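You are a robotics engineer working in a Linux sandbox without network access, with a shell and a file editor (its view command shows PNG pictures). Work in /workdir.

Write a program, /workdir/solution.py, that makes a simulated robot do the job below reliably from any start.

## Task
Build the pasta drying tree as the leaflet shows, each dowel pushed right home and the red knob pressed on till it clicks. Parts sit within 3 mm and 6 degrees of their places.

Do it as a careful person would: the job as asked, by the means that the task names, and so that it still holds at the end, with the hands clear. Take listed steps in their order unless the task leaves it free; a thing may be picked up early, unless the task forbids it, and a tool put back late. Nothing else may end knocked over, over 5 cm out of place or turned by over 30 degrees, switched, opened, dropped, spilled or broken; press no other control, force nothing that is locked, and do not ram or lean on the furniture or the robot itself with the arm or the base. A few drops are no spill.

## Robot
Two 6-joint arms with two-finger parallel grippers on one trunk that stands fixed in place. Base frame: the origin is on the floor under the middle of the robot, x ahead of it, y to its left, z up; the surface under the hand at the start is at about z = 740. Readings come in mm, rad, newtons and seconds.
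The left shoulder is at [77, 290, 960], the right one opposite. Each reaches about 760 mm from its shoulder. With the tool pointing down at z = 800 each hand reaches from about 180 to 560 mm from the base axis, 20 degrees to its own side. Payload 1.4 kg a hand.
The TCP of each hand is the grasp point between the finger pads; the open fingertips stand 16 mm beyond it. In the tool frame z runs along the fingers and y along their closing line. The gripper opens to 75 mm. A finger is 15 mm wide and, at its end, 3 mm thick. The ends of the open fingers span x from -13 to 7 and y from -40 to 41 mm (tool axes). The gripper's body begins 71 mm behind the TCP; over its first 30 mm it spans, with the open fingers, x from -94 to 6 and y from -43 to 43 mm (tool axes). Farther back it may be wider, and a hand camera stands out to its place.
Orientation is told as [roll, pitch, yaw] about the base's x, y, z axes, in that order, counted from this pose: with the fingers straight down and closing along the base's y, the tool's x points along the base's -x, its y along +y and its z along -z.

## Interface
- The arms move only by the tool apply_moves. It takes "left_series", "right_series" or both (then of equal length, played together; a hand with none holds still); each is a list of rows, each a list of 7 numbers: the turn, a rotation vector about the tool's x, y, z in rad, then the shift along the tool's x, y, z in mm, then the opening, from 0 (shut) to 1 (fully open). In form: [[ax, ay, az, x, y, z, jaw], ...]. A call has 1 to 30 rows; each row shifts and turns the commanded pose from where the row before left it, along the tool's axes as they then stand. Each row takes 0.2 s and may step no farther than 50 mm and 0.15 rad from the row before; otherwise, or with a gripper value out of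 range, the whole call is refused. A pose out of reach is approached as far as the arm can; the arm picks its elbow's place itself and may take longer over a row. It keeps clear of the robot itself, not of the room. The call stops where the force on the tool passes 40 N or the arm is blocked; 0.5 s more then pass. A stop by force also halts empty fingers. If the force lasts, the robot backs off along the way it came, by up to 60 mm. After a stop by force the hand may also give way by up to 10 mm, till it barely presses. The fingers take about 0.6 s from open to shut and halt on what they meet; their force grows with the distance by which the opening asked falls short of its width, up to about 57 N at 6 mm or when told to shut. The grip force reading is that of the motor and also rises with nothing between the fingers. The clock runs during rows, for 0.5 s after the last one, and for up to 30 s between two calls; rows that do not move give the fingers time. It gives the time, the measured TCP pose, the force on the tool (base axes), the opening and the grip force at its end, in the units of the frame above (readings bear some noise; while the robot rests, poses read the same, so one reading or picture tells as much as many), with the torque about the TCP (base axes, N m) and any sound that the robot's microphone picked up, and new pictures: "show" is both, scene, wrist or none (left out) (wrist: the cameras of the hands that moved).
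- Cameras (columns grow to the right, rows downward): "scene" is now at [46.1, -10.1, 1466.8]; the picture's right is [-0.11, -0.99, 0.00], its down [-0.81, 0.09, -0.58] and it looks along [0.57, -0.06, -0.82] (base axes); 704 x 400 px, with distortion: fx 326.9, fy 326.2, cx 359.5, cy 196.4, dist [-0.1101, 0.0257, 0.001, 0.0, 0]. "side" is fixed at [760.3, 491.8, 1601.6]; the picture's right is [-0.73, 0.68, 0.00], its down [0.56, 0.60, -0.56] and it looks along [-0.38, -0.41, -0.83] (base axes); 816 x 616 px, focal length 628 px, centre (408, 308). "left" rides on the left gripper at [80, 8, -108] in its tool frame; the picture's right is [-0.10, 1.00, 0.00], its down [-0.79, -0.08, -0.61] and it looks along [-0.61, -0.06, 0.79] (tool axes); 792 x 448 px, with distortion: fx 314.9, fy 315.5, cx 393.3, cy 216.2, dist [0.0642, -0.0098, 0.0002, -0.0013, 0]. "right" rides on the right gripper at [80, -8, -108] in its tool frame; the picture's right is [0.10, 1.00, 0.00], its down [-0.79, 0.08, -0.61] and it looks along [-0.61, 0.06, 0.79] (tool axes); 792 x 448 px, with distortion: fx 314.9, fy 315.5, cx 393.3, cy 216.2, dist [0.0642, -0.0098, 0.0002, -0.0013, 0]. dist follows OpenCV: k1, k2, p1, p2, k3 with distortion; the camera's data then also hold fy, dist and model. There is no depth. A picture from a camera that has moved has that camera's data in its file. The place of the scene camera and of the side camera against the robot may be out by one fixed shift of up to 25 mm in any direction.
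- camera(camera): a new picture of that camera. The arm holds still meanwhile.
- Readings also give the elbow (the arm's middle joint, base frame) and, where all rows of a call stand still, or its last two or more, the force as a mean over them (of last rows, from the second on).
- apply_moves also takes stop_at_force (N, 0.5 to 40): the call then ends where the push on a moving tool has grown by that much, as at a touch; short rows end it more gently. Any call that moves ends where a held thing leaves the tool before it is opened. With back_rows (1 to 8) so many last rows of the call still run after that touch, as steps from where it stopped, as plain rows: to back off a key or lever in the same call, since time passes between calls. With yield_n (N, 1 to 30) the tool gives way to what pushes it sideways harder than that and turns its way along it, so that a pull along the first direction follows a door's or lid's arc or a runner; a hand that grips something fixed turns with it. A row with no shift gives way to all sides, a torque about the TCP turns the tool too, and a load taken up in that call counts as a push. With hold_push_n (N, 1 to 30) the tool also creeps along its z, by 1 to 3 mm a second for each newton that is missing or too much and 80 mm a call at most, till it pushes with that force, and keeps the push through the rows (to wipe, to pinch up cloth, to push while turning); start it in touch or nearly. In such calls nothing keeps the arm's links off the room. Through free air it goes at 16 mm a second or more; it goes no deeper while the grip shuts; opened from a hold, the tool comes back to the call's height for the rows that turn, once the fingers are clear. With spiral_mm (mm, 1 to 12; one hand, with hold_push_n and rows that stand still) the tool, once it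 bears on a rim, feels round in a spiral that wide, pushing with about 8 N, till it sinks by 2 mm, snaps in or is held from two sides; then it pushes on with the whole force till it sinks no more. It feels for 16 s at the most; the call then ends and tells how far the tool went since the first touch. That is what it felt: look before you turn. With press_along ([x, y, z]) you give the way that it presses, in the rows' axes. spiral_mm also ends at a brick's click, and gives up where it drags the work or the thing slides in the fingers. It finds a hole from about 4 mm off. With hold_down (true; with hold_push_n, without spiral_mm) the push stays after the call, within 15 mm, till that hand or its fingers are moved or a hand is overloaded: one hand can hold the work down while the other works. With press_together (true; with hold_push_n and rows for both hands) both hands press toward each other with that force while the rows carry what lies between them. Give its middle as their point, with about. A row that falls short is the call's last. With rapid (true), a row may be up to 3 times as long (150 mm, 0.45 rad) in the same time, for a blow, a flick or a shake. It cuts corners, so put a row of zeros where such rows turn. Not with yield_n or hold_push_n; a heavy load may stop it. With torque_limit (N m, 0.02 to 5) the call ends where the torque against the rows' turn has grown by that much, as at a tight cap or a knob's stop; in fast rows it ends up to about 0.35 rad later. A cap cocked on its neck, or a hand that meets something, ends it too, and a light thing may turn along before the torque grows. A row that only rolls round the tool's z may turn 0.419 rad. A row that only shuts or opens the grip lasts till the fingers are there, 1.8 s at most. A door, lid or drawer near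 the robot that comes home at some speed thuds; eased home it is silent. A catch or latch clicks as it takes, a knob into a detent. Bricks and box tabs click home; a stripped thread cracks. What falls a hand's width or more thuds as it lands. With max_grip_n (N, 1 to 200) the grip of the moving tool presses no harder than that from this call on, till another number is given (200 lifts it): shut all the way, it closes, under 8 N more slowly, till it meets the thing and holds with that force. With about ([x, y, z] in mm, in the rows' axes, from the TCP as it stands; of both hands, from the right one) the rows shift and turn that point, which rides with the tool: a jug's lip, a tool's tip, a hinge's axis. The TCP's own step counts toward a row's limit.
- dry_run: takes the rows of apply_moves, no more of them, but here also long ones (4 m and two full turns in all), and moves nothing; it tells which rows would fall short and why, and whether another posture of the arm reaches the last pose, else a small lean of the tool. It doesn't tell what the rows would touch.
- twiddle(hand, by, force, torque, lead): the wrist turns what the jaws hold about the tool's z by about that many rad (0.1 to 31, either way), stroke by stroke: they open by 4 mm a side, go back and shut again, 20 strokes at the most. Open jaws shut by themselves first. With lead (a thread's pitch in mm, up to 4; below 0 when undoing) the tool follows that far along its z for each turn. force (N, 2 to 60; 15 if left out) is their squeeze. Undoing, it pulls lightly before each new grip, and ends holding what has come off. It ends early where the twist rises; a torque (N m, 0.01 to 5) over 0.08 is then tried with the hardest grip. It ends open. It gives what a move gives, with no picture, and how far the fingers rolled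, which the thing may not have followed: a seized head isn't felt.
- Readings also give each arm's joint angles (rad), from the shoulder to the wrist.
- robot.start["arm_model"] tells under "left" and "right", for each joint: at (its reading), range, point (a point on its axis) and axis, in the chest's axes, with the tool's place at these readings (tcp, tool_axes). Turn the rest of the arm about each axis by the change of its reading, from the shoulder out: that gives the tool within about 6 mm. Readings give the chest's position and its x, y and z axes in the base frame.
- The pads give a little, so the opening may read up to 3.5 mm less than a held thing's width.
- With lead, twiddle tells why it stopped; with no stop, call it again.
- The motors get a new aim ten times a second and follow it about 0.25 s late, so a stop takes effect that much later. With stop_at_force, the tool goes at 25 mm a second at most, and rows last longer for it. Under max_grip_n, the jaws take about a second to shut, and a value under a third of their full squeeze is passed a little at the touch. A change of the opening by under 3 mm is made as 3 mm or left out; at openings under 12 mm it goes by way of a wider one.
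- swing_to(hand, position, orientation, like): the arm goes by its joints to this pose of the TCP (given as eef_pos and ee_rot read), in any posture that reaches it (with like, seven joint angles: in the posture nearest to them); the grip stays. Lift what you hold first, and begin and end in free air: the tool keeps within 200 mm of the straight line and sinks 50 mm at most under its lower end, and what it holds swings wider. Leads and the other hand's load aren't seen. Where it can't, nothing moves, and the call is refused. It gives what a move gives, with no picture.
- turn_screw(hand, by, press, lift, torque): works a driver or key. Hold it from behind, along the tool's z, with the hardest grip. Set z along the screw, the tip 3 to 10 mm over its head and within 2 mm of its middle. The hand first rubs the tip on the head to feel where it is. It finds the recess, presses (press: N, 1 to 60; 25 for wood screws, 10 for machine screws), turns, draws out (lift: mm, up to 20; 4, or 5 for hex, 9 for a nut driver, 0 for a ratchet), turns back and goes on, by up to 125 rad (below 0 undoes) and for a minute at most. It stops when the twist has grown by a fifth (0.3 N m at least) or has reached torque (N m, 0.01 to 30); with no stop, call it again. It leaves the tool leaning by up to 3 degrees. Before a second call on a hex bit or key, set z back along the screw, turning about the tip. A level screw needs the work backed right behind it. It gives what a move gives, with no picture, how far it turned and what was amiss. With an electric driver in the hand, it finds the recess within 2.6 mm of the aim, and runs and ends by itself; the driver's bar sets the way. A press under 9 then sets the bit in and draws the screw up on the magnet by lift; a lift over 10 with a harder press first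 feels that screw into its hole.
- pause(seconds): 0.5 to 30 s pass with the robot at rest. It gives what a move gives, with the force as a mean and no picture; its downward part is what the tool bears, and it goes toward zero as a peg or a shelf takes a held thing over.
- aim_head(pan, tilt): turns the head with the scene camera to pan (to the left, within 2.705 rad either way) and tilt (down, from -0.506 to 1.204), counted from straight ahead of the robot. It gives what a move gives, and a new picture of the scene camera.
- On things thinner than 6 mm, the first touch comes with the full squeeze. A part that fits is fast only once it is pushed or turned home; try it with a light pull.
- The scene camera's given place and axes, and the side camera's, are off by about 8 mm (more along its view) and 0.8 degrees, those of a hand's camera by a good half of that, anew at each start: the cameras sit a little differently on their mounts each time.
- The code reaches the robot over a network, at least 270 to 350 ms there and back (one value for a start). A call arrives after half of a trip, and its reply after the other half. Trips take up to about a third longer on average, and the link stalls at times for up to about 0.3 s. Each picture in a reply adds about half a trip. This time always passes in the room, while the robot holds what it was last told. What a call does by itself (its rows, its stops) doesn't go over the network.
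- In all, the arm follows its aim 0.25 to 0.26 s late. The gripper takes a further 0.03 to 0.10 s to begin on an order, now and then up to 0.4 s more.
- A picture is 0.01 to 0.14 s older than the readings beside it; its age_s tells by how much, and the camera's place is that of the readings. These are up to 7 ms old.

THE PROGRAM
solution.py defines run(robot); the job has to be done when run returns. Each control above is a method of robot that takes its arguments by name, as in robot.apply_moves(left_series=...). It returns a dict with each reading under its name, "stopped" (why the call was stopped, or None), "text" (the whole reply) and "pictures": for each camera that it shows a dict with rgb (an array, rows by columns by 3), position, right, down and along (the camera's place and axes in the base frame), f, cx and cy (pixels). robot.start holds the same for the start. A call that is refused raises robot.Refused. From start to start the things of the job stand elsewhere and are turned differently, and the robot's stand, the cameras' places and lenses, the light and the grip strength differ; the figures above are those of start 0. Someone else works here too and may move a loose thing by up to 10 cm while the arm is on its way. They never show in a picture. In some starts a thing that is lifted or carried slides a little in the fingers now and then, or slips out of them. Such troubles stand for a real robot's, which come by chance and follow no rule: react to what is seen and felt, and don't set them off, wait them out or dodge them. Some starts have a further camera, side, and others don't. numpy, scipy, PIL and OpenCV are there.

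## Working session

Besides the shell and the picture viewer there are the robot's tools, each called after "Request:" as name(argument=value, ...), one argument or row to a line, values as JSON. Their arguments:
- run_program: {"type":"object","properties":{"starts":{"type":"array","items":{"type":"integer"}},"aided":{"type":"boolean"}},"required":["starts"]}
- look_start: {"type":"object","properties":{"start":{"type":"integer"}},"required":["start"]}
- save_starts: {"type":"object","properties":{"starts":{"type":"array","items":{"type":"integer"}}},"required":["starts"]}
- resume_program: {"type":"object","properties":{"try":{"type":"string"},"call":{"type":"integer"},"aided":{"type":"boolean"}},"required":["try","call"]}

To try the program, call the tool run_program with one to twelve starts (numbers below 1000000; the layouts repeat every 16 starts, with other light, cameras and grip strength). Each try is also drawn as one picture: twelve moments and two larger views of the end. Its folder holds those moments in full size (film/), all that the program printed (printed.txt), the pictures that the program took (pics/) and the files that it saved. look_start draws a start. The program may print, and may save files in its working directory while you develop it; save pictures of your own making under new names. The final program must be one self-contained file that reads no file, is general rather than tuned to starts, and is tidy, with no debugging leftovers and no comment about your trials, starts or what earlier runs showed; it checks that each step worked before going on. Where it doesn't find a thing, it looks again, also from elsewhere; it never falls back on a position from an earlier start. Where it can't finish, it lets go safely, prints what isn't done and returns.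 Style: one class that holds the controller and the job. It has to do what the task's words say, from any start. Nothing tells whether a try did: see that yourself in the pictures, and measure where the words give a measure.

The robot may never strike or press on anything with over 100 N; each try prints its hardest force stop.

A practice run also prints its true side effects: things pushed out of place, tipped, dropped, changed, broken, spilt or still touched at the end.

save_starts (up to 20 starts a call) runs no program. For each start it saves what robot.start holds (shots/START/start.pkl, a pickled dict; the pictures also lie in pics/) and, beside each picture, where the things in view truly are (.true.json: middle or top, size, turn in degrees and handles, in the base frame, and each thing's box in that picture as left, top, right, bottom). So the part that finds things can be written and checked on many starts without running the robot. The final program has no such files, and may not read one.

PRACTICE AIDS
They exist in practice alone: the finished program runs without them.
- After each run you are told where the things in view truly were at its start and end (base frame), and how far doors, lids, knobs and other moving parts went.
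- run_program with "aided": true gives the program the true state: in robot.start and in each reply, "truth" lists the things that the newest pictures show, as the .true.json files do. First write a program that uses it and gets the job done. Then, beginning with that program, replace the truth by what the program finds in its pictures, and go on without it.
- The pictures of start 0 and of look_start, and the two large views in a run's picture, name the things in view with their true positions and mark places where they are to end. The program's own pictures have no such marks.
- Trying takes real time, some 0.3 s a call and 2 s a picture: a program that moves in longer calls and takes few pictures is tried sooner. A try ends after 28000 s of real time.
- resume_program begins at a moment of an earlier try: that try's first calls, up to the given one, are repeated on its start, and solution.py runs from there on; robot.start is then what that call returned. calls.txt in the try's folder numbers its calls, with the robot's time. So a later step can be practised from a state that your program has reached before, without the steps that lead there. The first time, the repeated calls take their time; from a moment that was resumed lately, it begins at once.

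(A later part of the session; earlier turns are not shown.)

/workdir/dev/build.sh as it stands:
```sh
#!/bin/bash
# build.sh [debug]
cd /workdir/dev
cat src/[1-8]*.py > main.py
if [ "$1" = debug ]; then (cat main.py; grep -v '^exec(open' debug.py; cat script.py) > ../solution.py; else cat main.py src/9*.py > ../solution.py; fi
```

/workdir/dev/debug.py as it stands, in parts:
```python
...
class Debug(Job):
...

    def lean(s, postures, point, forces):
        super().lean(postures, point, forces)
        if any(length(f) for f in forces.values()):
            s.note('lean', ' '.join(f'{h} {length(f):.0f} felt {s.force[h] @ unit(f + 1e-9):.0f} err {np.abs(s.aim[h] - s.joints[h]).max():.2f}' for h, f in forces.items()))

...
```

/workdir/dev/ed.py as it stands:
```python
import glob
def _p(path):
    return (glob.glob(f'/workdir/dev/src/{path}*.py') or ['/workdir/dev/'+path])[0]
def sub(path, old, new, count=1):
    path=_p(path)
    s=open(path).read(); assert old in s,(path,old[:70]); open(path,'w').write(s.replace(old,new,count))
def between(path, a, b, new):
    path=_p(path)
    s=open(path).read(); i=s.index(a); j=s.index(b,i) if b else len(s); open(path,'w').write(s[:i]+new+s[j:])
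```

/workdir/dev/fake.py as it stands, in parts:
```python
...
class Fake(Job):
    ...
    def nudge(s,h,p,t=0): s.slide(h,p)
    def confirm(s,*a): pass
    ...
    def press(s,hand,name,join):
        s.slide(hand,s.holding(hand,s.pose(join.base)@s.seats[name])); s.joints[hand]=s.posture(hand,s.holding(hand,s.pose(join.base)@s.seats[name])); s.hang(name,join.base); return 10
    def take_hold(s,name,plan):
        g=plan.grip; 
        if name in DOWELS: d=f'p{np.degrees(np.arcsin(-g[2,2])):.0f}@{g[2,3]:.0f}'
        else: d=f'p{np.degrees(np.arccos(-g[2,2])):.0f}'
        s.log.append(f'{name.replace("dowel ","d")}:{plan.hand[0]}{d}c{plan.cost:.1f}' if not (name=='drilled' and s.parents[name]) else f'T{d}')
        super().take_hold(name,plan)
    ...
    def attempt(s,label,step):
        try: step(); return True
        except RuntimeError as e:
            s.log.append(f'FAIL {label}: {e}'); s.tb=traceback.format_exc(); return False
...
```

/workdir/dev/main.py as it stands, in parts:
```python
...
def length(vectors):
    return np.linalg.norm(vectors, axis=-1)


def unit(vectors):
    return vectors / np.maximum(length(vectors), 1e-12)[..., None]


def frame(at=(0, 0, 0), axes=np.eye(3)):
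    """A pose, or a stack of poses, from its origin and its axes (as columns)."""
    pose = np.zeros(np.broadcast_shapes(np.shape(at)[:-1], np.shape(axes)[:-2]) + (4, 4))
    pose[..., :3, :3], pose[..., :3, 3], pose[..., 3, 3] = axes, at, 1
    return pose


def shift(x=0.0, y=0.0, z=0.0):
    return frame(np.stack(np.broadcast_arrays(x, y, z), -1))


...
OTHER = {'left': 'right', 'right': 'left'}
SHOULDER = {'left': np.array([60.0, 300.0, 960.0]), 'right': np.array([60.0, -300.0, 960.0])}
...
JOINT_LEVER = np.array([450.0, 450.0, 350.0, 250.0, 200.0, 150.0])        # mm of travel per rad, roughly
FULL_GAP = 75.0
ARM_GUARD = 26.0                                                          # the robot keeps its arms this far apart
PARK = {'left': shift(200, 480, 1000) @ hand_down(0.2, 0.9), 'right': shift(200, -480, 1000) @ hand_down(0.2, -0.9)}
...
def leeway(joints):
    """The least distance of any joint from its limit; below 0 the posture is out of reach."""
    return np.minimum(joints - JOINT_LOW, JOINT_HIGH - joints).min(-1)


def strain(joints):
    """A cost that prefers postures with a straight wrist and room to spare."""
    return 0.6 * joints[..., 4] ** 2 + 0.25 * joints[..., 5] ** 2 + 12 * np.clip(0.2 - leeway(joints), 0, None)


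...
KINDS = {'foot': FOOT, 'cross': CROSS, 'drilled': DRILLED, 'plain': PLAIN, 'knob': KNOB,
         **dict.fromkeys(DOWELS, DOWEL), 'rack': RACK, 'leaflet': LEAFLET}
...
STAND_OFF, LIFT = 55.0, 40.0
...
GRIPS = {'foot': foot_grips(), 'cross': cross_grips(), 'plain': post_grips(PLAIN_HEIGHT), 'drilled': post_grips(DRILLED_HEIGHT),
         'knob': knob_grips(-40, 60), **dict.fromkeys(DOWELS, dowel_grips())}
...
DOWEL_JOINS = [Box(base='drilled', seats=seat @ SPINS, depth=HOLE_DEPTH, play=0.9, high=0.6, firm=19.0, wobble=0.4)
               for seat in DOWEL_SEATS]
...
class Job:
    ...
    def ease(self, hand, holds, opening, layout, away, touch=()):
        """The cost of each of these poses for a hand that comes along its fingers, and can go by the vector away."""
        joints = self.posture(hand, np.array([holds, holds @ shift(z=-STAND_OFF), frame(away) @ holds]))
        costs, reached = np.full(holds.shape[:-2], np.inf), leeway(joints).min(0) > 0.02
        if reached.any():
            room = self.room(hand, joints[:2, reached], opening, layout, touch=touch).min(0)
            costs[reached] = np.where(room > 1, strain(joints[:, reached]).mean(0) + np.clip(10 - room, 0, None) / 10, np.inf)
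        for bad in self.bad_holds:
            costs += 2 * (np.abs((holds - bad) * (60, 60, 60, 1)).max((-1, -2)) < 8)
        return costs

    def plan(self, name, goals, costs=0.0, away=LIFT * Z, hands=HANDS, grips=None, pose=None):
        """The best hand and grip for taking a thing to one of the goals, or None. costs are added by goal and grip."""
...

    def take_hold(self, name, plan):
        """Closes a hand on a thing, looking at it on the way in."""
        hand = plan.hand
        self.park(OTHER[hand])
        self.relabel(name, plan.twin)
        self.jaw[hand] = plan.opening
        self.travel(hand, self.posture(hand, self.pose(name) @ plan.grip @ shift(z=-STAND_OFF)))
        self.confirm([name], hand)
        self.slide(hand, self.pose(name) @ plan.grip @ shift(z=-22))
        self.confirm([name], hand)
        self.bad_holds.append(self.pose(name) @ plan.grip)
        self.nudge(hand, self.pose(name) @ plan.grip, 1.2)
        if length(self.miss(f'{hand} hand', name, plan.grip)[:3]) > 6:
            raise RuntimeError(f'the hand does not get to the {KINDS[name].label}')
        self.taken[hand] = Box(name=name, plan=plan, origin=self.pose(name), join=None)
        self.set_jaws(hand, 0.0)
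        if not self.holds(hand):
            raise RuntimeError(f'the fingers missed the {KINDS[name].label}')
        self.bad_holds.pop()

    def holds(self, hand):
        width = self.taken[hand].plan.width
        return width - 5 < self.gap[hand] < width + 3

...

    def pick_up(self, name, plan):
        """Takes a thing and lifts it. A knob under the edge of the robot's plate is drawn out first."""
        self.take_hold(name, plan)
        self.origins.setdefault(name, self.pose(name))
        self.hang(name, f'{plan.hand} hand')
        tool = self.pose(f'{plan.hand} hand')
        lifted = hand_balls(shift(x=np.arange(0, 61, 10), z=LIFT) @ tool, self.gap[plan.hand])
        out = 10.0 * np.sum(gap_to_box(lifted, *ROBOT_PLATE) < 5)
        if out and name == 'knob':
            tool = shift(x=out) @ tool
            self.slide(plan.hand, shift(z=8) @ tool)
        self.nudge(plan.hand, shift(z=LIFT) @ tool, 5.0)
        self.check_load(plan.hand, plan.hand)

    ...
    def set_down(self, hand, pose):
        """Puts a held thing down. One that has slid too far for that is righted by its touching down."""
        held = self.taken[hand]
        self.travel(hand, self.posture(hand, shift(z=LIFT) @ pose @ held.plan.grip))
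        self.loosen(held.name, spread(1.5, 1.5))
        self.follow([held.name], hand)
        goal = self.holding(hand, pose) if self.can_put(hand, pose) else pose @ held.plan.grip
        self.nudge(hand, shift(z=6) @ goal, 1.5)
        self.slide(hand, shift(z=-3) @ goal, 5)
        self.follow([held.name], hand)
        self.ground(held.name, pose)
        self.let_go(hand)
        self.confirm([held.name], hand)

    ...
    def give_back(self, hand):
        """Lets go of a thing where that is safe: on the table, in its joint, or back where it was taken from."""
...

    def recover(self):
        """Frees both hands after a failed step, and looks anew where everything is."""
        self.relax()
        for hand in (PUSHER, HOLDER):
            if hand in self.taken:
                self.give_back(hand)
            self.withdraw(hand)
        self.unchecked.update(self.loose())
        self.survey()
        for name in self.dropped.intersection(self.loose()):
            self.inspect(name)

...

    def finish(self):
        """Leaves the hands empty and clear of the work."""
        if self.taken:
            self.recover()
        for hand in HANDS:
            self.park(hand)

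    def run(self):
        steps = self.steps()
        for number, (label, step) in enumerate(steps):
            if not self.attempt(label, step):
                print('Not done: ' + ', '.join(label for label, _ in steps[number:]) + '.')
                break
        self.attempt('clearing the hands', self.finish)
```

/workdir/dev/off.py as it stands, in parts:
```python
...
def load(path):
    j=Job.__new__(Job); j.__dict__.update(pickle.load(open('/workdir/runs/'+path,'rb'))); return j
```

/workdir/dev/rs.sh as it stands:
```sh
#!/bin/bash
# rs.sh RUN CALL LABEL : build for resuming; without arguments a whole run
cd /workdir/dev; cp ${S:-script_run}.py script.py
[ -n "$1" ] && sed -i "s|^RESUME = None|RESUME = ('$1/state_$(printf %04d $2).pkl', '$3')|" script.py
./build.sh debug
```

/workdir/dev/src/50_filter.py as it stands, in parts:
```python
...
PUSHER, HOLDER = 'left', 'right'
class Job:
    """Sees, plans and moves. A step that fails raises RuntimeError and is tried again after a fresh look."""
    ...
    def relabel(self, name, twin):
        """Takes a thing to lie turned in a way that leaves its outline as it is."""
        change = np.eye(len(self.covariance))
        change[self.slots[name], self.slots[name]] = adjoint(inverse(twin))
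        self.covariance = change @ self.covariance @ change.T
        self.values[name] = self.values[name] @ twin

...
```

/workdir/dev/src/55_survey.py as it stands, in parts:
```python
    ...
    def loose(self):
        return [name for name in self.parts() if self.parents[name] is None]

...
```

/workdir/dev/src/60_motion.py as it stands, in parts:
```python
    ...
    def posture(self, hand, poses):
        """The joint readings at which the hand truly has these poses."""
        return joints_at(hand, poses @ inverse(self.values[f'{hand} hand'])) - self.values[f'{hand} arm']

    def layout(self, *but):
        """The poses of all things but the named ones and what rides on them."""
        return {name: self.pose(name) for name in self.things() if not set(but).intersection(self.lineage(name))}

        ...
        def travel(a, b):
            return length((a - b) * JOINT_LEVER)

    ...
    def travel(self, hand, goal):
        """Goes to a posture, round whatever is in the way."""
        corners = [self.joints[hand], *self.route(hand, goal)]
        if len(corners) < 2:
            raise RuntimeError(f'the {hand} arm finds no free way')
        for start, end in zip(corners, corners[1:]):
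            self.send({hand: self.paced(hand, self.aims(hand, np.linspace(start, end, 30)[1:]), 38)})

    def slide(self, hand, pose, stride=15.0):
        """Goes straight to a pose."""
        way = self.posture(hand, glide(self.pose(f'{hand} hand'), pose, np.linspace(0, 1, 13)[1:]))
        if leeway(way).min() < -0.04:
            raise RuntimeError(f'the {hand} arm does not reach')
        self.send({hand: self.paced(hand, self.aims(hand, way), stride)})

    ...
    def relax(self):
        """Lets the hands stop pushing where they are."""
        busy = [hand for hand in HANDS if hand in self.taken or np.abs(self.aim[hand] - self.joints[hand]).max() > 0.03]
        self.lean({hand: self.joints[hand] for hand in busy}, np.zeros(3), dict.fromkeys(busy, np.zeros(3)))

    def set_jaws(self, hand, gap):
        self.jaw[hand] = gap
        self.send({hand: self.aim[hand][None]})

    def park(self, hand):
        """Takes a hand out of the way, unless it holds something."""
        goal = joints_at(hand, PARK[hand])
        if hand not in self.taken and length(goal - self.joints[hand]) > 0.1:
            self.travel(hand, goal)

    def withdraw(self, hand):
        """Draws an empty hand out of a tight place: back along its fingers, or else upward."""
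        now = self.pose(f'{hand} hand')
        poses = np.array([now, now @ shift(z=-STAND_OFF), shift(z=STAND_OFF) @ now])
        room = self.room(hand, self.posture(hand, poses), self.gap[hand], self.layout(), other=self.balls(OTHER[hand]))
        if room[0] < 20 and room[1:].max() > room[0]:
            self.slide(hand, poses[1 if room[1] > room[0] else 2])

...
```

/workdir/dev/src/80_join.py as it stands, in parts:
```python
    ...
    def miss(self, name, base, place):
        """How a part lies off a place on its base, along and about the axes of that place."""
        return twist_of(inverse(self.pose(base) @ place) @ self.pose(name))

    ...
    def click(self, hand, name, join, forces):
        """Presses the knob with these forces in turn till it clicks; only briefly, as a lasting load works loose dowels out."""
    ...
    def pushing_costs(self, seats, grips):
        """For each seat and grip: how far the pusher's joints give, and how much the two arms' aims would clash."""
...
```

```bash
cd /workdir/dev; export OMP_NUM_THREADS=1; cat off.py; python3 - <<'E'
from ed import *
sub('debug.py',"def lean(s, postures, point, forces):\n        super().lean(postures, point, forces)","def lean(s, postures, point, forces, brief=False):\n        super().lean(postures, point, forces, brief)")
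E
./build.sh; cp solution_v9.py ../solution.py; ls ../runs/053_start126/ | grep -v "^see_0[0-5]" | tr '\n' ' ' | cut -c1-1500
```

```text
from main import *
import pickle
np.set_printoptions(precision=2,suppress=True,linewidth=200)
def load(path):
    j=Job.__new__(Job); j.__dict__.update(pickle.load(open('/workdir/runs/'+path,'rb'))); return j
calls.txt film film.png notes.txt pics printed.txt see_0601_1.pkl see_0605_1.pkl see_0607_1.pkl see_0609_1.pkl see_0611_1.pkl see_0618_1.pkl see_0622_1.pkl see_0625_1.pkl see_0628_1.pkl see_0631_1.pkl see_0634_1.pkl see_0638_1.pkl see_0641_1.pkl see_0644_1.pkl see_0647_1.pkl see_0650_1.pkl see_0653_1.pkl see_0659_1.pkl see_0664_1.pkl see_0668_1.pkl see_0670_1.pkl see_0675_1.pkl see_0677_1.pkl see_0679_1.pkl see_0683_1.pkl see_0686_1.pkl see_0689_1.pkl see_0691_1.pkl see_0693_1.pkl see_0697_1.pkl see_0699_1.pkl see_0701_1.pkl see_0705_1.pkl see_0708_1.pkl see_0710_1.pkl see_0712_1.pkl see_0714_1.pkl see_0718_1.pkl see_0720_1.pkl see_0722_1.pkl see_0724_1.pkl see_0732_1.pkl see_0737_1.pkl see_0740_1.pkl see_0743_1.pkl see_0747_1.pkl see_0752_1.pkl see_0754_1.pkl see_0756_1.pkl see_0761_1.pkl see_0764_1.pkl see_0767_1.pkl see_0770_1.pkl see_0773_1.pkl see_0776_1.pkl see_0779_1.pkl see_0782_1.pkl see_0785_1.pkl see_0791_1.pkl see_0794_1.pkl see_0795_1.pkl see_0798_1.pkl see_0802_1.pkl see_0804_1.pkl see_0810_1.pkl see_0815_1.pkl see_0818_1.pkl see_0821_1.pkl see_0825_1.pkl see_0828_1.pkl see_0831_1.pkl see_0834_1.pkl see_0837_1.pkl see_0840_1.pkl see_0843_1.pkl see_0849_1.pkl solution.py state_0000.pkl state_0010.pkl state_0018.pkl state_0039.pkl state_0086.pkl state_0121.pkl state_0170.pkl state_0281.pkl state_0358.pkl state_0406.pkl state_0454.pkl state_0514.pkl state_0590.pkl state_0659.pkl state_0679.pkl state_0701.pkl state_0791.pkl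 state_0849.pkl 
```

```bash
cd /workdir/dev; export OMP_NUM_THREADS=1; cat > t11.py <<'E'
from off import *
d=pickle.load(open('/workdir/runs/053_start126/see_0677_1.pkl','rb'))
j=Job.__new__(Job); j.__dict__.update(d['state'])
name='dowel 1'
print(j.pose(name), j.values['left arm'], j.pose('rack'))
grips=GRIPS[name]; twins=KINDS[name].twins; hand='left'
pose=j.pose(name)
holds=(pose@twins)[:,None]@grips.poses
taking=j.ease(hand,holds,grips.opening,{**j.layout(),name:pose},LIFT*Z,[name])
join=DOWEL_JOINS[7]; seats=j.pose('drilled')@join.seats
costs=j.pushing_costs(seats,grips)
putting=j.ease(hand,seats[:,None]@grips.poses,grips.opening,j.layout(name),(join.depth+35)*seats[0,:3,2])+costs
tot=grips.costs+taking.min(0)+putting.min(0)
for k in np.argsort(tot)[:25]:
    t=np.argmin(taking[:,k]); h=holds[t,k]
    J=j.posture(hand,np.array([h,h@shift(z=-STAND_OFF),frame(LIFT*Z)@h]))
    g=grips.poses[k]
    print(f'{tot[k]:.2f} grip {grips.costs[k]:.2f} take {taking[t,k]:.2f} put {putting[:,k].min():.2f} weak {grips.weak[k]} p{np.degrees(np.arcsin(-g[2,2])):.0f}@{g[2,3]:.0f} twin {t} elbow',J[:,2],'lee',leeway(J))
E
python3 t11.py
```

```text
[[  0.     0.98   0.18 608.76]
 [  0.    -0.18   0.98 331.39]
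 [  1.     0.    -0.   761.15]
 [  0.     0.     0.     1.  ]] [ 0.02 -0.01  0.02  0.02  0.01  0.04] [[  0.17  -0.98  -0.   487.49]
 [  0.98   0.17   0.   448.97]
 [ -0.    -0.     1.   740.  ]
 [  0.     0.     0.     1.  ]]
8.49 grip 4.00 take 1.56 put 2.92 weak 1.0 p50@139 twin 25 elbow [1.24 1.28 1.21] lee [0.48 0.44 0.48]
8.73 grip 4.06 take 1.15 put 3.51 weak 1.0 p50@129 twin 25 elbow [1.23 1.29 1.21] lee [0.48 0.45 0.48]
8.88 grip 4.02 take 1.32 put 3.54 weak 1.0 p45@139 twin 25 elbow [1.23 1.29 1.2 ] lee [0.57 0.54 0.57]
9.09 grip 4.25 take 1.13 put 3.71 weak 1.0 p50@119 twin 25 elbow [1.23 1.29 1.2 ] lee [0.49 0.46 0.49]
9.22 grip 4.08 take 1.08 put 4.06 weak 1.0 p45@129 twin 25 elbow [1.22 1.29 1.19] lee [0.58 0.55 0.58]
9.38 grip 4.06 take 1.10 put 4.22 weak 1.0 p40@138 twin 25 elbow [1.22 1.29 1.18] lee [0.65 0.57 0.65]
9.56 grip 4.27 take 1.06 put 4.23 weak 1.0 p45@119 twin 25 elbow [1.22 1.29 1.18] lee [0.59 0.56 0.59]
9.63 grip 4.12 take 1.02 put 4.48 weak 1.0 p40@128 twin 25 elbow [1.21 1.28 1.17] lee [0.67 0.59 0.67]
10.16 grip 4.31 take 1.00 put 4.84 weak 1.0 p40@118 twin 25 elbow [1.19 1.28 1.16] lee [0.68 0.62 0.66]
10.99 grip 4.14 take 0.98 put 5.87 weak 1.0 p35@138 twin 25 elbow [1.19 1.27 1.15] lee [0.66 0.6  0.65]
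11.05 grip 4.20 take 0.97 put 5.88 weak 1.0 p35@128 twin 25 elbow [1.18 1.26 1.14] lee [0.68 0.62 0.64]
11.17 grip 4.25 take 0.93 put 5.99 weak 1.0 p30@138 twin 25 elbow [1.16 1.25 1.11] lee [0.66 0.63 0.61]
11.23 grip 4.39 take 0.95 put 5.89 weak 1.0 p35@118 twin 25 elbow [1.16 1.25 1.12] lee [0.66 0.64 0.62]
11.44 grip 4.31 take 0.92 put 6.21 weak 1.0 p30@128 twin 25 elbow [1.14 1.23 1.09] lee [0.64 0.65 0.59]
12.04 grip 4.50 take 0.90 put 6.64 weak 1.0 p30@118 twin 25 elbow [1.12 1.22 1.07] lee [0.62 0.67 0.57]
12.09 grip 4.39 take 0.88 put 6.81 weak 1.0 p25@137 twin 25 elbow [1.12 1.21 1.07] lee [0.62 0.66 0.57]
12.36 grip 4.45 take 0.87 put 7.04 weak 1.0 p25@127 twin 25 elbow [1.1  1.19 1.04] lee [0.6  0.68 0.54]
12.96 grip 4.64 take 0.86 put 7.46 weak 1.0 p25@117 twin 25 elbow [1.07 1.17 1.02] lee [0.57 0.67 0.52]
13.20 grip 4.56 take 0.84 put 7.80 weak 1.0 p20@137 twin 25 elbow [1.07 1.15 1.01] lee [0.57 0.65 0.51]
13.35 grip 4.62 take 0.83 put 7.89 weak 1.0 p20@127 twin 25 elbow [1.04 1.13 0.98] lee [0.54 0.63 0.48]
13.58 grip 4.81 take 0.82 put 7.95 weak 1.0 p20@117 twin 25 elbow [1.01 1.11 0.95] lee [0.51 0.61 0.45]
13.96 grip 5.02 take 0.79 put 8.16 weak 1.0 p15@116 twin 25 elbow [0.93 1.03 0.86] lee [0.43 0.53 0.36]
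14.00 grip 4.77 take 0.81 put 8.43 weak 1.0 p15@136 twin 25 elbow [1.   1.09 0.94] lee [0.5  0.59 0.44]
14.15 grip 4.83 take 0.80 put 8.52 weak 1.0 p15@126 twin 25 elbow [0.96 1.06 0.9 ] lee [0.46 0.56 0.4 ]
14.31 grip 5.25 take 0.76 put 8.30 weak 1.0 p10@116 twin 25 elbow [0.83 0.92 0.75] lee [0.33 0.42 0.25]
```

```bash
cd /workdir/dev; export OMP_NUM_THREADS=1; python3 - <<'E'
from ed import *
sub('75','''            costs[reached] = np.where(room > 1, strain(joints[:, reached]).mean(0) + np.clip(10 - room, 0, None) / 10, np.inf)
''','''            costs[reached] = np.where(room > 1, strain(joints[:, reached]).mean(0) + np.clip(10 - room, 0, None) / 10, np.inf)
        costs += 30 * np.clip(STRETCHED - joints[..., 2].min(0), 0, None)
''')
sub('20','''FULL_GAP = 75.0
''','''STRETCHED = 0.7                                                           # an elbow this straight has 10 mm of reach left
FULL_GAP = 75.0
''')
sub('75','''        self.relabel(name, plan.twin)
        self.jaw[hand] = plan.opening
''','''        self.relabel(name, plan.twin)
        self.bad_holds.append(self.pose(name) @ plan.grip)
        self.jaw[hand] = plan.opening
''')
sub('75','''        self.bad_holds.append(self.pose(name) @ plan.grip)
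        self.nudge(hand, self.pose(name) @ plan.grip, 1.2)
''','''        self.bad_holds[-1] = self.pose(name) @ plan.grip
        self.nudge(hand, self.pose(name) @ plan.grip, 1.2)
''')
sub('75','''    def pick_up(self, name, plan):
''','''    def above(self, hand, pose):
        """Where a hand is once it has risen from a pose: straight up, or as far towards its shoulder as its reach requires."""
        poses = frame(LIFT * Z + np.outer(np.arange(0, 31, 3), unit((SHOULDER[hand] - pose[:3, 3]) * (1, 1, 0)))) @ pose
        return poses[np.argmax(leeway(self.posture(hand, poses)) > 0.01)]

    def pick_up(self, name, plan):
''')
sub('75',"self.nudge(plan.hand, shift(z=LIFT) @ tool, 5.0)","self.nudge(plan.hand, self.above(plan.hand, tool), 5.0)")
sub('75',"self.travel(hand, self.posture(hand, shift(z=LIFT) @ pose @ held.plan.grip))","self.travel(hand, self.posture(hand, self.above(hand, pose @ held.plan.grip)))")
between('85','    def recover(self):','        self.unchecked.update(self.loose())','''    def free(self, hand):
        self.relax()
        if hand in self.taken:
            self.give_back(hand)
        self.withdraw(hand)

    def recover(self):
        """Frees both hands after a failed step, and looks anew where everything is."""
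        for hand in (PUSHER, HOLDER):
            self.free(hand)
''')
between('85','    def finish(self):','    def run(self):','''    def finish(self, hand):
        """Leaves a hand empty and clear of the work."""
        if hand in self.taken:
            self.free(hand)
        self.park(hand)

''')
sub('85',"        self.attempt('clearing the hands', self.finish)\n","""        for hand in (PUSHER, HOLDER):
            self.attempt(f'clearing the {hand} hand', partial(self.finish, hand))
""")
E
sed -n '/def give_back/,$p' src/85*; sed -n 40,80p fake.py; cat fk.sh
```

```text
    def give_back(self, hand):
        """Lets go of a thing where that is safe: on the table, in its joint, or back where it was taken from."""
        name, join = self.taken[hand].name, self.taken[hand].join
        miss = self.miss(name, join.base, self.seats[name]) if join else np.full(6, np.inf)
        entered = join.depth - miss[2] if length(miss[:2]) < 6 else -np.inf
        if not self.holds(hand):
            self.dropped.add(name)
        if self.parents[name] != f'{hand} hand':
            self.let_go(hand)
        elif self.riders(name) != [name]:
            self.release_tree()
        elif join and (entered > 11 or not self.holds(hand)):
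            self.lodge(name, join, join.depth - (entered if self.holds(hand) else 7))
            self.let_go(hand)
            self.lost.update(self.follow([name], *HANDS))
        elif not self.holds(hand):
            self.hang(name, None)
            self.lost.add(name)
            self.let_go(hand)
        else:
            if entered > -30:
                self.taken[hand].join = None
                self.advance(hand, (entered + 35) * (self.pose(join.base) @ self.seats[name])[:3, 2])
            self.park(OTHER[hand])
            self.set_down(hand, self.taken[hand].origin)

    def free(self, hand):
        self.relax()
        if hand in self.taken:
            self.give_back(hand)
        self.withdraw(hand)

    def recover(self):
        """Frees both hands after a failed step, and looks anew where everything is."""
        for hand in (PUSHER, HOLDER):
            self.free(hand)
        self.unchecked.update(self.loose())
        self.survey()
        for name in self.dropped.intersection(self.loose()):
            self.inspect(name)

    def attempt(self, label, step):
        for tried in range(TRIES):
            try:
                if tried:
                    self.recover()
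                step()
                return True
            except Exception as trouble:
                print(f'Trouble with {label}: {trouble}')
        return False

    def finish(self, hand):
        """Leaves a hand empty and clear of the work."""
        if hand in self.taken:
            self.free(hand)
        self.park(hand)

    def run(self):
        steps = self.steps()
        for number, (label, step) in enumerate(steps):
            if not self.attempt(label, step):
                print('Not done: ' + ', '.join(label for label, _ in steps[number:]) + '.')
                break
        for hand in (PUSHER, HOLDER):
            self.attempt(f'clearing the {hand} hand', partial(self.finish, hand))

        if not ok: s.log.append('NOWATCH')
        return ok
    def enter(s,hand,name,join): s.slide(hand,s.holding(hand,s.pose(join.base)@s.seats[name]@shift(z=join.depth-4)))
    def feel(s,*a): return 0
    def press(s,hand,name,join):
        s.slide(hand,s.holding(hand,s.pose(join.base)@s.seats[name])); s.joints[hand]=s.posture(hand,s.holding(hand,s.pose(join.base)@s.seats[name])); s.hang(name,join.base); return 10
    def take_hold(s,name,plan):
        g=plan.grip; 
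        if name in DOWELS: d=f'p{np.degrees(np.arcsin(-g[2,2])):.0f}@{g[2,3]:.0f}'
        else: d=f'p{np.degrees(np.arccos(-g[2,2])):.0f}'
        s.log.append(f'{name.replace("dowel ","d")}:{plan.hand[0]}{d}c{plan.cost:.1f}' if not (name=='drilled' and s.parents[name]) else f'T{d}')
        super().take_hold(name,plan)
    def tow(s,name):
        P=s.pose(name); s.log.append('TOW '+name); super().tow(name); s.lost.discard(name)
        s.values[name]=shift(-25,0,0)@P@spin(Z,0.6*(1 if max(HANDS,key=lambda h:s.pose(h+' hand')[0,3])=='left' else -1))
    def attempt(s,label,step):
        try: step(); return True
        except RuntimeError as e:
            s.log.append(f'FAIL {label}: {e}'); s.tb=traceback.format_exc(); return False
if __name__=='__main__':
    for n in map(int,sys.argv[1:]):
        t=time.time(); j=Fake(n%16,n//16); 
        try: j.run()
        except Exception: j.log.append(traceback.format_exc()[-100:].replace('\n',' '))
        print(n,j.site,f'{time.time()-t:.0f}s',' '.join(j.log),flush=True)
#!/bin/bash
export OMP_NUM_THREADS=1 OPENBLAS_NUM_THREADS=1
echo "$@" | tr ' ' '\n' | xargs -P2 -n1 timeout 280 python3 fake.py | grep -v '^Not done' | sort -n
```

```bash
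cd /workdir/dev; export OMP_NUM_THREADS=1; python3 - <<'E'
from ed import *
between('75','    def take_hold(self, name, plan):','    def holds(self, hand):','''    def take_hold(self, name, plan):
        """Closes a hand on a thing, looking at it on the way in. A hold that fails is shunned from then on."""
        hand = plan.hand
        self.park(OTHER[hand])
        self.relabel(name, plan.twin)
        self.jaw[hand] = plan.opening
        try:
            self.travel(hand, self.posture(hand, self.pose(name) @ plan.grip @ shift(z=-STAND_OFF)))
            self.confirm([name], hand)
            self.slide(hand, self.pose(name) @ plan.grip @ shift(z=-22))
            self.confirm([name], hand)
            self.nudge(hand, self.pose(name) @ plan.grip, 1.2)
            if length(self.miss(f'{hand} hand', name, plan.grip)[:3]) > 6:
                raise RuntimeError(f'the hand does not get to the {KINDS[name].label}')
            self.taken[hand] = Box(name=name, plan=plan, origin=self.pose(name), join=None)
            self.set_jaws(hand, 0.0)
            if not self.holds(hand):
                raise RuntimeError(f'the fingers missed the {KINDS[name].label}')
        except RuntimeError:
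            self.bad_holds.append(self.pose(name) @ plan.grip)
            raise

''')
sub('85','''    def free(self, hand):
        self.relax()
        if hand in self.taken:
            self.give_back(hand)
        self.withdraw(hand)

''','')
sub('85','''        for hand in (PUSHER, HOLDER):
            self.free(hand)
''','''        self.relax()
        for hand in (PUSHER, HOLDER):
            if hand in self.taken:
                self.give_back(hand)
            self.withdraw(hand)
''')
sub('85','''        if hand in self.taken:
            self.free(hand)
        self.park(hand)
''','''        if hand in self.taken:
            self.relax()
            self.give_back(hand)
            self.withdraw(hand)
        self.park(hand)
''')
sub('fake.py',"    def take_hold(s,name,plan):","    def click(s,hand,name,join,forces): s.press(hand,name,join)\n    def take_hold(s,name,plan):")
E
./rs.sh 053_start128 725 'the knob'; cat radii.py; ls ../runs/053_start128/state*
```

```text
"""radii.py RUN : true radius of each placed dowel through time"""
import sys,glob,pickle,numpy as np,re
import off
run=sys.argv[1]
notes=open(f'/workdir/runs/{run}/notes.txt').read().split('\n')
last=None
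for f in sorted(glob.glob(f'/workdir/runs/{run}/see_*_1.pkl')):
    n=int(f[-10:-6])
    if len(sys.argv)>2 and n<int(sys.argv[2]): continue
    d=pickle.load(open(f,'rb')); T=d['truth'] or []
    post=[t for t in T if t['name']=='drilled post']
    if not post: continue
    p=np.array(post[0]['centre']); row=['   .  ']*8
    for t in T:
        c=np.array(t['centre']); r=np.linalg.norm((c-p)[:2]); k=int(round((c[2]-p[2]+46)/15.1))
        if t['name']=='dowel' and r<100 and 0<=k<8: row[k]=f'{r:6.1f}'
    step=[l for l in notes if 'STEP' in l and int(l[1:].split()[0])<=n][-1].split('STEP')[1]
    print(n,step,''.join(v['camera'][0] for v in d['views']).ljust(2),''.join(row),p,post[0]['tilt'],list(d['state']['taken']))
../runs/053_start128/state_0000.pkl
../runs/053_start128/state_0010.pkl
../runs/053_start128/state_0018.pkl
../runs/053_start128/state_0040.pkl
../runs/053_start128/state_0088.pkl
../runs/053_start128/state_0126.pkl
../runs/053_start128/state_0221.pkl
../runs/053_start128/state_0308.pkl
../runs/053_start128/state_0361.pkl
../runs/053_start128/state_0412.pkl
../runs/053_start128/state_0461.pkl
../runs/053_start128/state_0515.pkl
../runs/053_start128/state_0582.pkl
../runs/053_start128/state_0651.pkl
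../runs/053_start128/state_0725.pkl
../runs/053_start128/state_0753.pkl
../runs/053_start128/state_0781.pkl
```

Request:
resume_program(
  try="053_start128",
  call=725,
  aided=true,
)

```text
start 128: the program ran to its end; ended at 1307 s after 41 calls; force stops 0; side effects: none; picture: runs/055_start128/film.png
truly, at the start (base frame, mm): pegged foot bar middle [366.0, -9.0, 768.0], turned 108.0 degrees; cross bar middle [535.0, -22.0, 755.0], turned -167.0 degrees; plain post middle [387.0, -403.0, 800.0], turned 62.0 degrees; drilled post middle [453.0, -247.0, 828.0], turned -32.0 degrees; dowel middle [279.0, 247.0, 761.0], turned -74.0 degrees; dowel middle [317.0, 259.0, 761.0], turned -74.0 degrees; dowel middle [356.0, 270.0, 761.0], turned -74.0 degrees; dowel middle [394.0, 281.0, 761.0], turned -74.0 degrees; dowel middle [433.0, 292.0, 761.0], turned -74.0 degrees; dowel middle [471.0, 304.0, 761.0], turned -74.0 degrees; dowel middle [509.0, 315.0, 761.0], turned -74.0 degrees; dowel middle [548.0, 326.0, 761.0], turned -74.0 degrees; top knob middle [312.0, -445.0, 758.0], turned -168.0 degrees; dowel rest middle [413.0, 287.0, 751.0], turned -74.0 degrees
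truly, at the end (base frame, mm): pegged foot bar middle [403.0, -49.0, 768.0], turned 61.0 degrees; cross bar middle [403.0, -49.0, 755.0], turned -118.0 degrees; plain post middle [403.0, -49.0, 830.0], turned 60.0 degrees; drilled post middle [403.0, -49.0, 953.0], turned -121.0 degrees; dowel middle [330.0, -8.0, 907.0], turned -29.0 degrees; dowel middle [322.0, -72.0, 922.0], turned 15.0 degrees; dowel middle [361.0, -123.0, 937.0], turned 61.0 degrees; dowel middle [425.0, -130.0, 952.0], turned 106.0 degrees; dowel middle [476.0, -91.0, 967.0], turned 151.0 degrees; dowel middle [485.0, -31.0, 982.0], turned -167.0 degrees; dowel middle [446.0, 23.0, 998.0], turned -121.0 degrees; dowel middle [382.0, 32.0, 1013.0], turned -75.0 degrees; top knob middle [403.0, -49.0, 1049.0], turned -79.0 degrees; dowel rest middle [416.0, 288.0, 751.0], turned -74.0 degrees
```

```bash
cd /workdir/dev; export OMP_NUM_THREADS=1; cp solution_v9.py ../solution.py; python3 radii.py 055_start128; grep -v '\] see ' ../runs/055_start128/notes.txt | cut -c1-200; tail -22 ../runs/055_start128/calls.txt | cut -c1-200; python3 radii.py 053_start128 720
```

```text
728  the knob r    83.7  83.9  84.2  83.9  84.2  84.0  83.9  83.7 [403. -49. 953.] 0 []
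729  the knob s    83.7  83.9  84.2  83.9  84.2  84.0  83.9  83.7 [403. -49. 953.] 0 []
731  the knob r    83.7  83.9  84.2  83.9  84.2  84.0  83.9  83.7 [403. -49. 953.] 0 []
734  the knob r    83.7  83.9  84.2  83.9  84.2  84.0  83.9  83.7 [403. -49. 953.] 0 []
736  the knob r    83.7  83.9  84.2  83.9  84.2  84.0  83.9  83.7 [403. -49. 953.] 0 []
741  the knob r    83.7  83.9  84.2  83.9  84.2  84.0  83.9  83.7 [403. -49. 953.] 0 ['right']
746  the knob lr   83.7  83.9  84.2  83.9  84.2  84.0  83.9  83.7 [403. -49. 953.] 0 ['right']
749  the knob lr   83.7  83.9  84.2  83.9  84.2  84.0  83.9  83.7 [403. -49. 953.] 0 ['right']
752  the knob lr   83.7  83.9  84.2  83.9  84.2  84.0  83.9  83.7 [403. -49. 953.] 0 ['right']
756  the knob lr   84.2  83.7  84.2  83.9  83.7  84.0  83.9  84.6 [402. -50. 954.] 0 ['right']
759  the knob lr   83.7  84.2  85.1  83.9  84.2  84.0  83.9  83.7 [403. -49. 953.] 0 ['right']
764  clearing the left hand lr   83.7  84.2  85.1  83.9  84.2  84.0  83.9  83.7 [403. -49. 953.] 0 []
[725 0s] STEP the knob
[725 0s] CHECKPOINT the knob
[731 1236s] GRIP knob right p35 [-3.  0. 26.] cost 0.3
[738 1250s] miss right hand [ 0.8 -0.3 -0.5] [ 0.1 -0.2  0. ]
[739 1252s] gap 29.4
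[741 1254s] refit knob 1.00 merit 86 0.1s
[746 1267s] refit knob 1.00 merit 65 66 0.3s
[746 1267s] miss knob [ 1.  -0.3 44. ] [-1.3  1.4 -0.3]
[749 1272s] refit knob 0.98 merit 70 71 0.3s
[749 1272s] miss knob [ 2.5 -0.3 -4.2] [0.  1.2 0.7]
[752 1276s] refit knob 0.98 merit 74 74 0.3s
[752 1276s] miss knob [ 0.4 -0.1  0.2] [-0.5  0.  -0.1]
[752 1276s] miss knob [ 0.4 -0.1 18.2] [-0.5  0.  -0.1]
[754 1282s] lean right 5 felt -1 err 0.03
[756 1282s] refit knob 0.99 merit 62 65 0.3s
[756 1282s] miss knob [-2.3  0.2  2.4] [-0.5  1.6  0.3]
[756 1282s] true [-1.  0. 96.] z[1031.0, 1069.0] yaw42.0 tilt1
[757 1287s] TEXT ['heard: snap']
[757 1287s] lean right 18 felt -2 err 0.06
[759 1287s] refit knob 1.00 merit 67 65 0.3s
[759 1287s] miss knob [-0.7  0.4  1. ] [ 0.1  1.3 -0.2]
[759 1287s] true [ 0.  0. 96.] z[1030.0, 1067.0] yaw42.0 tilt0
[764 1294s] miss knob [-0.2  0.3  0.6] [ 0.2 -0.9 -0.1]
[764 1294s] true [ 0.  0. 96.] z[1030.0, 1067.0] yaw42.0 tilt0
[764 1294s] DONE the knob True 80s real 11s cpu 145MB
[764 1294s] STEP clearing the left hand
[764 1294s] CHECKPOINT clearing the left hand
[765 1302s] DONE clearing the left hand True 3s real 11s cpu 145MB
[765 1302s] STEP clearing the right hand
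[765 1302s] CHECKPOINT clearing the right hand
[766 1307s] DONE clearing the right hand True 2s real 11s cpu 145MB
745 1267.7 s camera
746 1268.1 s camera
747 1271.6 s apply_moves
748 1271.9 s camera
749 1272.3 s camera
750 1275.8 s apply_moves
751 1276.1 s camera
752 1276.5 s camera
753 1279.7 s apply_moves
754 1281.5 s apply_moves
755 1281.8 s camera
756 1282.3 s camera
757 1286.8 s apply_moves
758 1287.1 s camera
759 1287.5 s camera
760 1290.9 s apply_moves
761 1292.3 s apply_moves
762 1294.3 s apply_moves
763 1294.6 s camera
764 1295.0 s camera
765 1301.8 s apply_moves
766 1307.2 s apply_moves
725  the knob lr   83.7  83.9  84.2  84.9  84.2  84.0  83.9  83.4 [403. -49. 954.] 0 ['right']
728  the knob r    84.2  83.9  84.2  83.9  84.2  84.0  83.9  83.7 [403. -49. 953.] 0 []
729  the knob s    84.2  83.9  84.2  83.9  84.2  84.0  83.9  83.7 [403. -49. 953.] 0 []
731  the knob r    84.2  83.9  84.2  83.9  84.2  84.0  83.9  83.7 [403. -49. 953.] 0 []
734  the knob r    84.2  83.9  84.2  83.9  84.2  84.0  83.9  83.7 [403. -49. 953.] 0 []
736  the knob r    84.2  83.9  84.2  83.9  84.2  84.0  83.9  83.7 [403. -49. 953.] 0 []
742  the knob r    84.2  83.9  84.2  83.9  84.2  84.0  83.9  83.7 [403. -49. 953.] 0 ['right']
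747  the knob lr   84.2  83.9  84.2  83.9  84.2  84.0  83.9  83.7 [403. -49. 953.] 0 ['right']
750  the knob lr   84.2  83.9  84.2  83.9  84.2  84.0  83.9  83.7 [403. -49. 953.] 0 ['right']
753  the knob lr   84.2  83.9  84.2  83.9  84.2  84.0  83.9  83.7 [403. -49. 953.] 0 ['right']
757  the knob lr   83.7  83.9  84.7  84.6  84.2  84.2  83.9  83.7 [403. -49. 953.] 0 ['right']
760  the knob lr   83.7  84.6  84.9  84.6  84.2  83.9  83.9  83.7 [403. -48. 954.] 0 ['right']
763  the knob lr   83.7  83.4  84.1  83.4  84.6  85.4  84.7  84.6 [403. -49. 954.] 0 ['right']
766  the knob lr   84.1  84.6  84.9  84.9  83.7  85.2  83.4  83.7 [404. -48. 954.] 0 ['right']
769  the knob lr   84.6  84.2  84.1  84.0  83.2  85.4  84.2  84.9 [404. -49. 953.] 0 ['right']
772  the knob lr   84.6  84.2  84.1  84.0  83.7  86.4  84.2  84.9 [404. -49. 953.] 0 ['right']
775  the knob lr   83.7  84.2  83.5  84.2  84.6  87.4  84.7  84.6 [403. -48. 953.] 0 ['right']
781  clearing the hands lr   83.7  84.2  83.5  86.1  85.5  87.4  84.7  83.7 [403. -49. 953.] 0 []
```

```bash
cd /workdir/dev; export OMP_NUM_THREADS=1; ./rs.sh 053_start126 659 'dowel 8'; cat first.py | head -50
```

```text
"""first looks, real and synthetic: first.py collect | real | synth N0 N1"""
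from replay import *
import os
TRUE = {'pegged foot bar': 'foot', 'cross bar': 'cross', 'plain post': 'plain', 'drilled post': 'drilled', 'top knob': 'knob'}
FIVE=('foot','cross','drilled','plain','knob')
def collect():
    D=pickle.load(open('data/first.pkl','rb')) if os.path.exists('data/first.pkl') else {}
    for r in sorted(glob.glob('/workdir/runs/*')):
        fs=sorted(glob.glob(r+'/see_00[01]?_1.pkl'))
        if fs and r.split('/')[-1] not in D:
            d=pickle.load(open(fs[0],'rb'))
            if d['truth'] and d['views'][0]['camera']=='scene' and 'foot' in d['state']['lost']: D[r.split('/')[-1]]=d
    pickle.dump(D,open('data/first.pkl','wb')); print(len(D))
def job(d):
    j=Re.__new__(Re); j.left_at,j.dropped,j.refuted,j.origins={},set(),[],{}; j.__dict__.update(pickle.loads(pickle.dumps(d['state']))); j.sup={}; j.first={}; j.final={}
    return j,unpack(d['views'][0])
def true_poses(d):
    from lay import truth
    return {TRUE[t['name']]:shift(*t['centre'][:2],TABLE)@spin(Z,t['yaw']*DEGREE) for t in d['truth'] if t['name'] in TRUE}
def render(view,eye,poses,base,rng,ss=2):
    H,W=view.tone.shape
    u,v=np.meshgrid((np.arange(W*ss)+0.5)/ss-0.5,(np.arange(H*ss)+0.5)/ss-0.5)
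    K=np.array([[view.focal[0],0,view.centre[0]],[0,view.focal[1],view.centre[1]],[0,0,1]])
    out=cv2.resize(base,None,fx=ss,fy=ss,interpolation=cv2.INTER_LINEAR); depth=np.full(u.shape,np.inf); shadow=np.zeros(u.shape,np.float32)
    light=unit(np.array([rng.uniform(0.2,1),rng.uniform(-0.7,0.7),1.0])); amb=rng.uniform(0.35,0.55)
    plate=np.zeros(u.shape,bool); paint=[]
    for name,pose in [*poses.items()]:
        thing=KINDS[name]; px=project(view,carry(inverse(eye)@pose,thing.fine.points))
        lo=np.clip(((px.min(0)-12)*ss).astype(int),0,None); hi=np.clip(((px.max(0)+12)*ss).astype(int),0,None); sl=np.s_[lo[1]:hi[1],lo[0]:hi[0]]
        if not u[sl].size: continue
        n=cv2.undistortPoints(np.stack([u[sl],v[sl]],-1).reshape(-1,1,2),K,view.dist)[:,0]; rays=np.c_[n,np.ones(len(n))]@eye[:3,:3].T
        def cast(solids,pose):
            o=carry(inverse(pose),eye[:3,3]); r=rays@pose[:3,:3]; best=np.full(len(r),np.inf); nor=np.zeros((len(r),3))
            for P in solids:
                s=r@P[:,:3].T; t=-(P[:,:3]@o+P[:,3])/np.where(np.abs(s)<1e-9,1e-9,s)
                tin=np.where(s<0,t,-np.inf); hit=(tin.max(1)<np.where(s>=0,t,np.inf).min(1))&(tin.max(1)<best)
                best[hit]=tin.max(1)[hit]; nor[hit]=P[tin.argmax(1)[hit],:3]
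            return best,nor,o+r*np.where(np.isfinite(best),best,0)[:,None]
        t,nor,p=cast(thing.fine.solids,pose); tp=cast(PLATE_SOLIDS,ROBOT_PLATE[0])[0]
        g=eye[:3,3]+rays*((TABLE-eye[2,3])/rays[:,2])[:,None]
        dist=gap_to_box(np.c_[g,np.zeros(len(g))][:,None],pose@thing.boxes[0][0],thing.boxes[0][1])
        shadow[sl]=np.maximum(shadow[sl],(0.3*np.exp(-np.maximum(dist,0)/12)*~np.isfinite(tp)).reshape(u[sl].shape))
        nw=nor@pose[:3,:3].T; pw=carry(pose,p)
        shade=(amb+(1-amb)*np.clip(nw@light,0,None)/light[2])*np.where(np.abs(nw[:,2])<0.5,0.7+0.3*np.clip((pw[:,2]-TABLE)/60,0,1),1)
        across=p[:,1 if name=='foot' else 0]+p[:,2]*(name in BARS)+p[:,1]*(name in POSTS)
        shade*=1+0.05*np.sin(across*0.6+rng.uniform(0,6))
        if name=='cross': shade*=np.where((np.abs(p[:,0])<12.4)&(np.abs(p[:,1])<8.4),0.5,1)
        if name in POSTS:
            for pit in thing.pits:
                q=carry(inverse(pit),p); shade*=np.where((length(q[:,:2])<(5.5 if pit is not MORTISE else 10))&(np.abs(q[:,2])<1),0.25,1)
```

Request:
resume_program(
  try="053_start126",
  call=659,
  aided=true,
)

```text
start 126: the program ran to its end; ended at 1420 s after 131 calls; force stops 0; side effects: none; picture: runs/056_start126/film.png
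truly, at the start (base frame, mm): pegged foot bar middle [416.0, -83.0, 768.0], turned -149.0 degrees; cross bar middle [695.0, -25.0, 755.0], turned 39.0 degrees; plain post middle [376.0, -235.0, 800.0], turned 158.0 degrees; drilled post middle [581.0, -225.0, 828.0], turned -35.0 degrees; dowel middle [363.0, 466.0, 761.0], turned -101.0 degrees; dowel middle [403.0, 458.0, 761.0], turned -101.0 degrees; dowel middle [442.0, 451.0, 761.0], turned -101.0 degrees; dowel middle [481.0, 443.0, 761.0], turned -101.0 degrees; dowel middle [520.0, 435.0, 761.0], turned -101.0 degrees; dowel middle [560.0, 427.0, 761.0], turned -101.0 degrees; dowel middle [599.0, 420.0, 761.0], turned -101.0 degrees; dowel middle [638.0, 412.0, 761.0], turned -101.0 degrees; top knob middle [441.0, -403.0, 758.0], turned -134.0 degrees; ribbed roller middle [337.0, -835.0, 766.0], turned -90.0 degrees; dowel rest middle [501.0, 439.0, 751.0], turned -101.0 degrees
truly, at the end (base frame, mm): pegged foot bar middle [412.0, -56.0, 768.0], turned 60.0 degrees; cross bar middle [412.0, -56.0, 755.0], turned -119.0 degrees; plain post middle [412.0, -56.0, 830.0], turned 59.0 degrees; drilled post middle [412.0, -57.0, 953.0], turned -122.0 degrees; dowel middle [340.0, -12.0, 907.0], turned 148.0 degrees; dowel middle [330.0, -77.0, 922.0], turned -166.0 degrees; dowel middle [369.0, -129.0, 937.0], turned -120.0 degrees; dowel middle [433.0, -138.0, 952.0], turned -75.0 degrees; dowel middle [484.0, -99.0, 967.0], turned -30.0 degrees; dowel middle [494.0, -37.0, 983.0], turned 13.0 degrees; dowel middle [456.0, 15.0, 998.0], turned 58.0 degrees; dowel middle [392.0, 25.0, 1013.0], turned 103.0 degrees; top knob middle [412.0, -57.0, 1049.0], turned -80.0 degrees; dowel rest middle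 [501.0, 439.0, 751.0], turned -101.0 degrees; ribbed roller middle [337.0, -835.0, 766.0], turned -90.0 degrees
```

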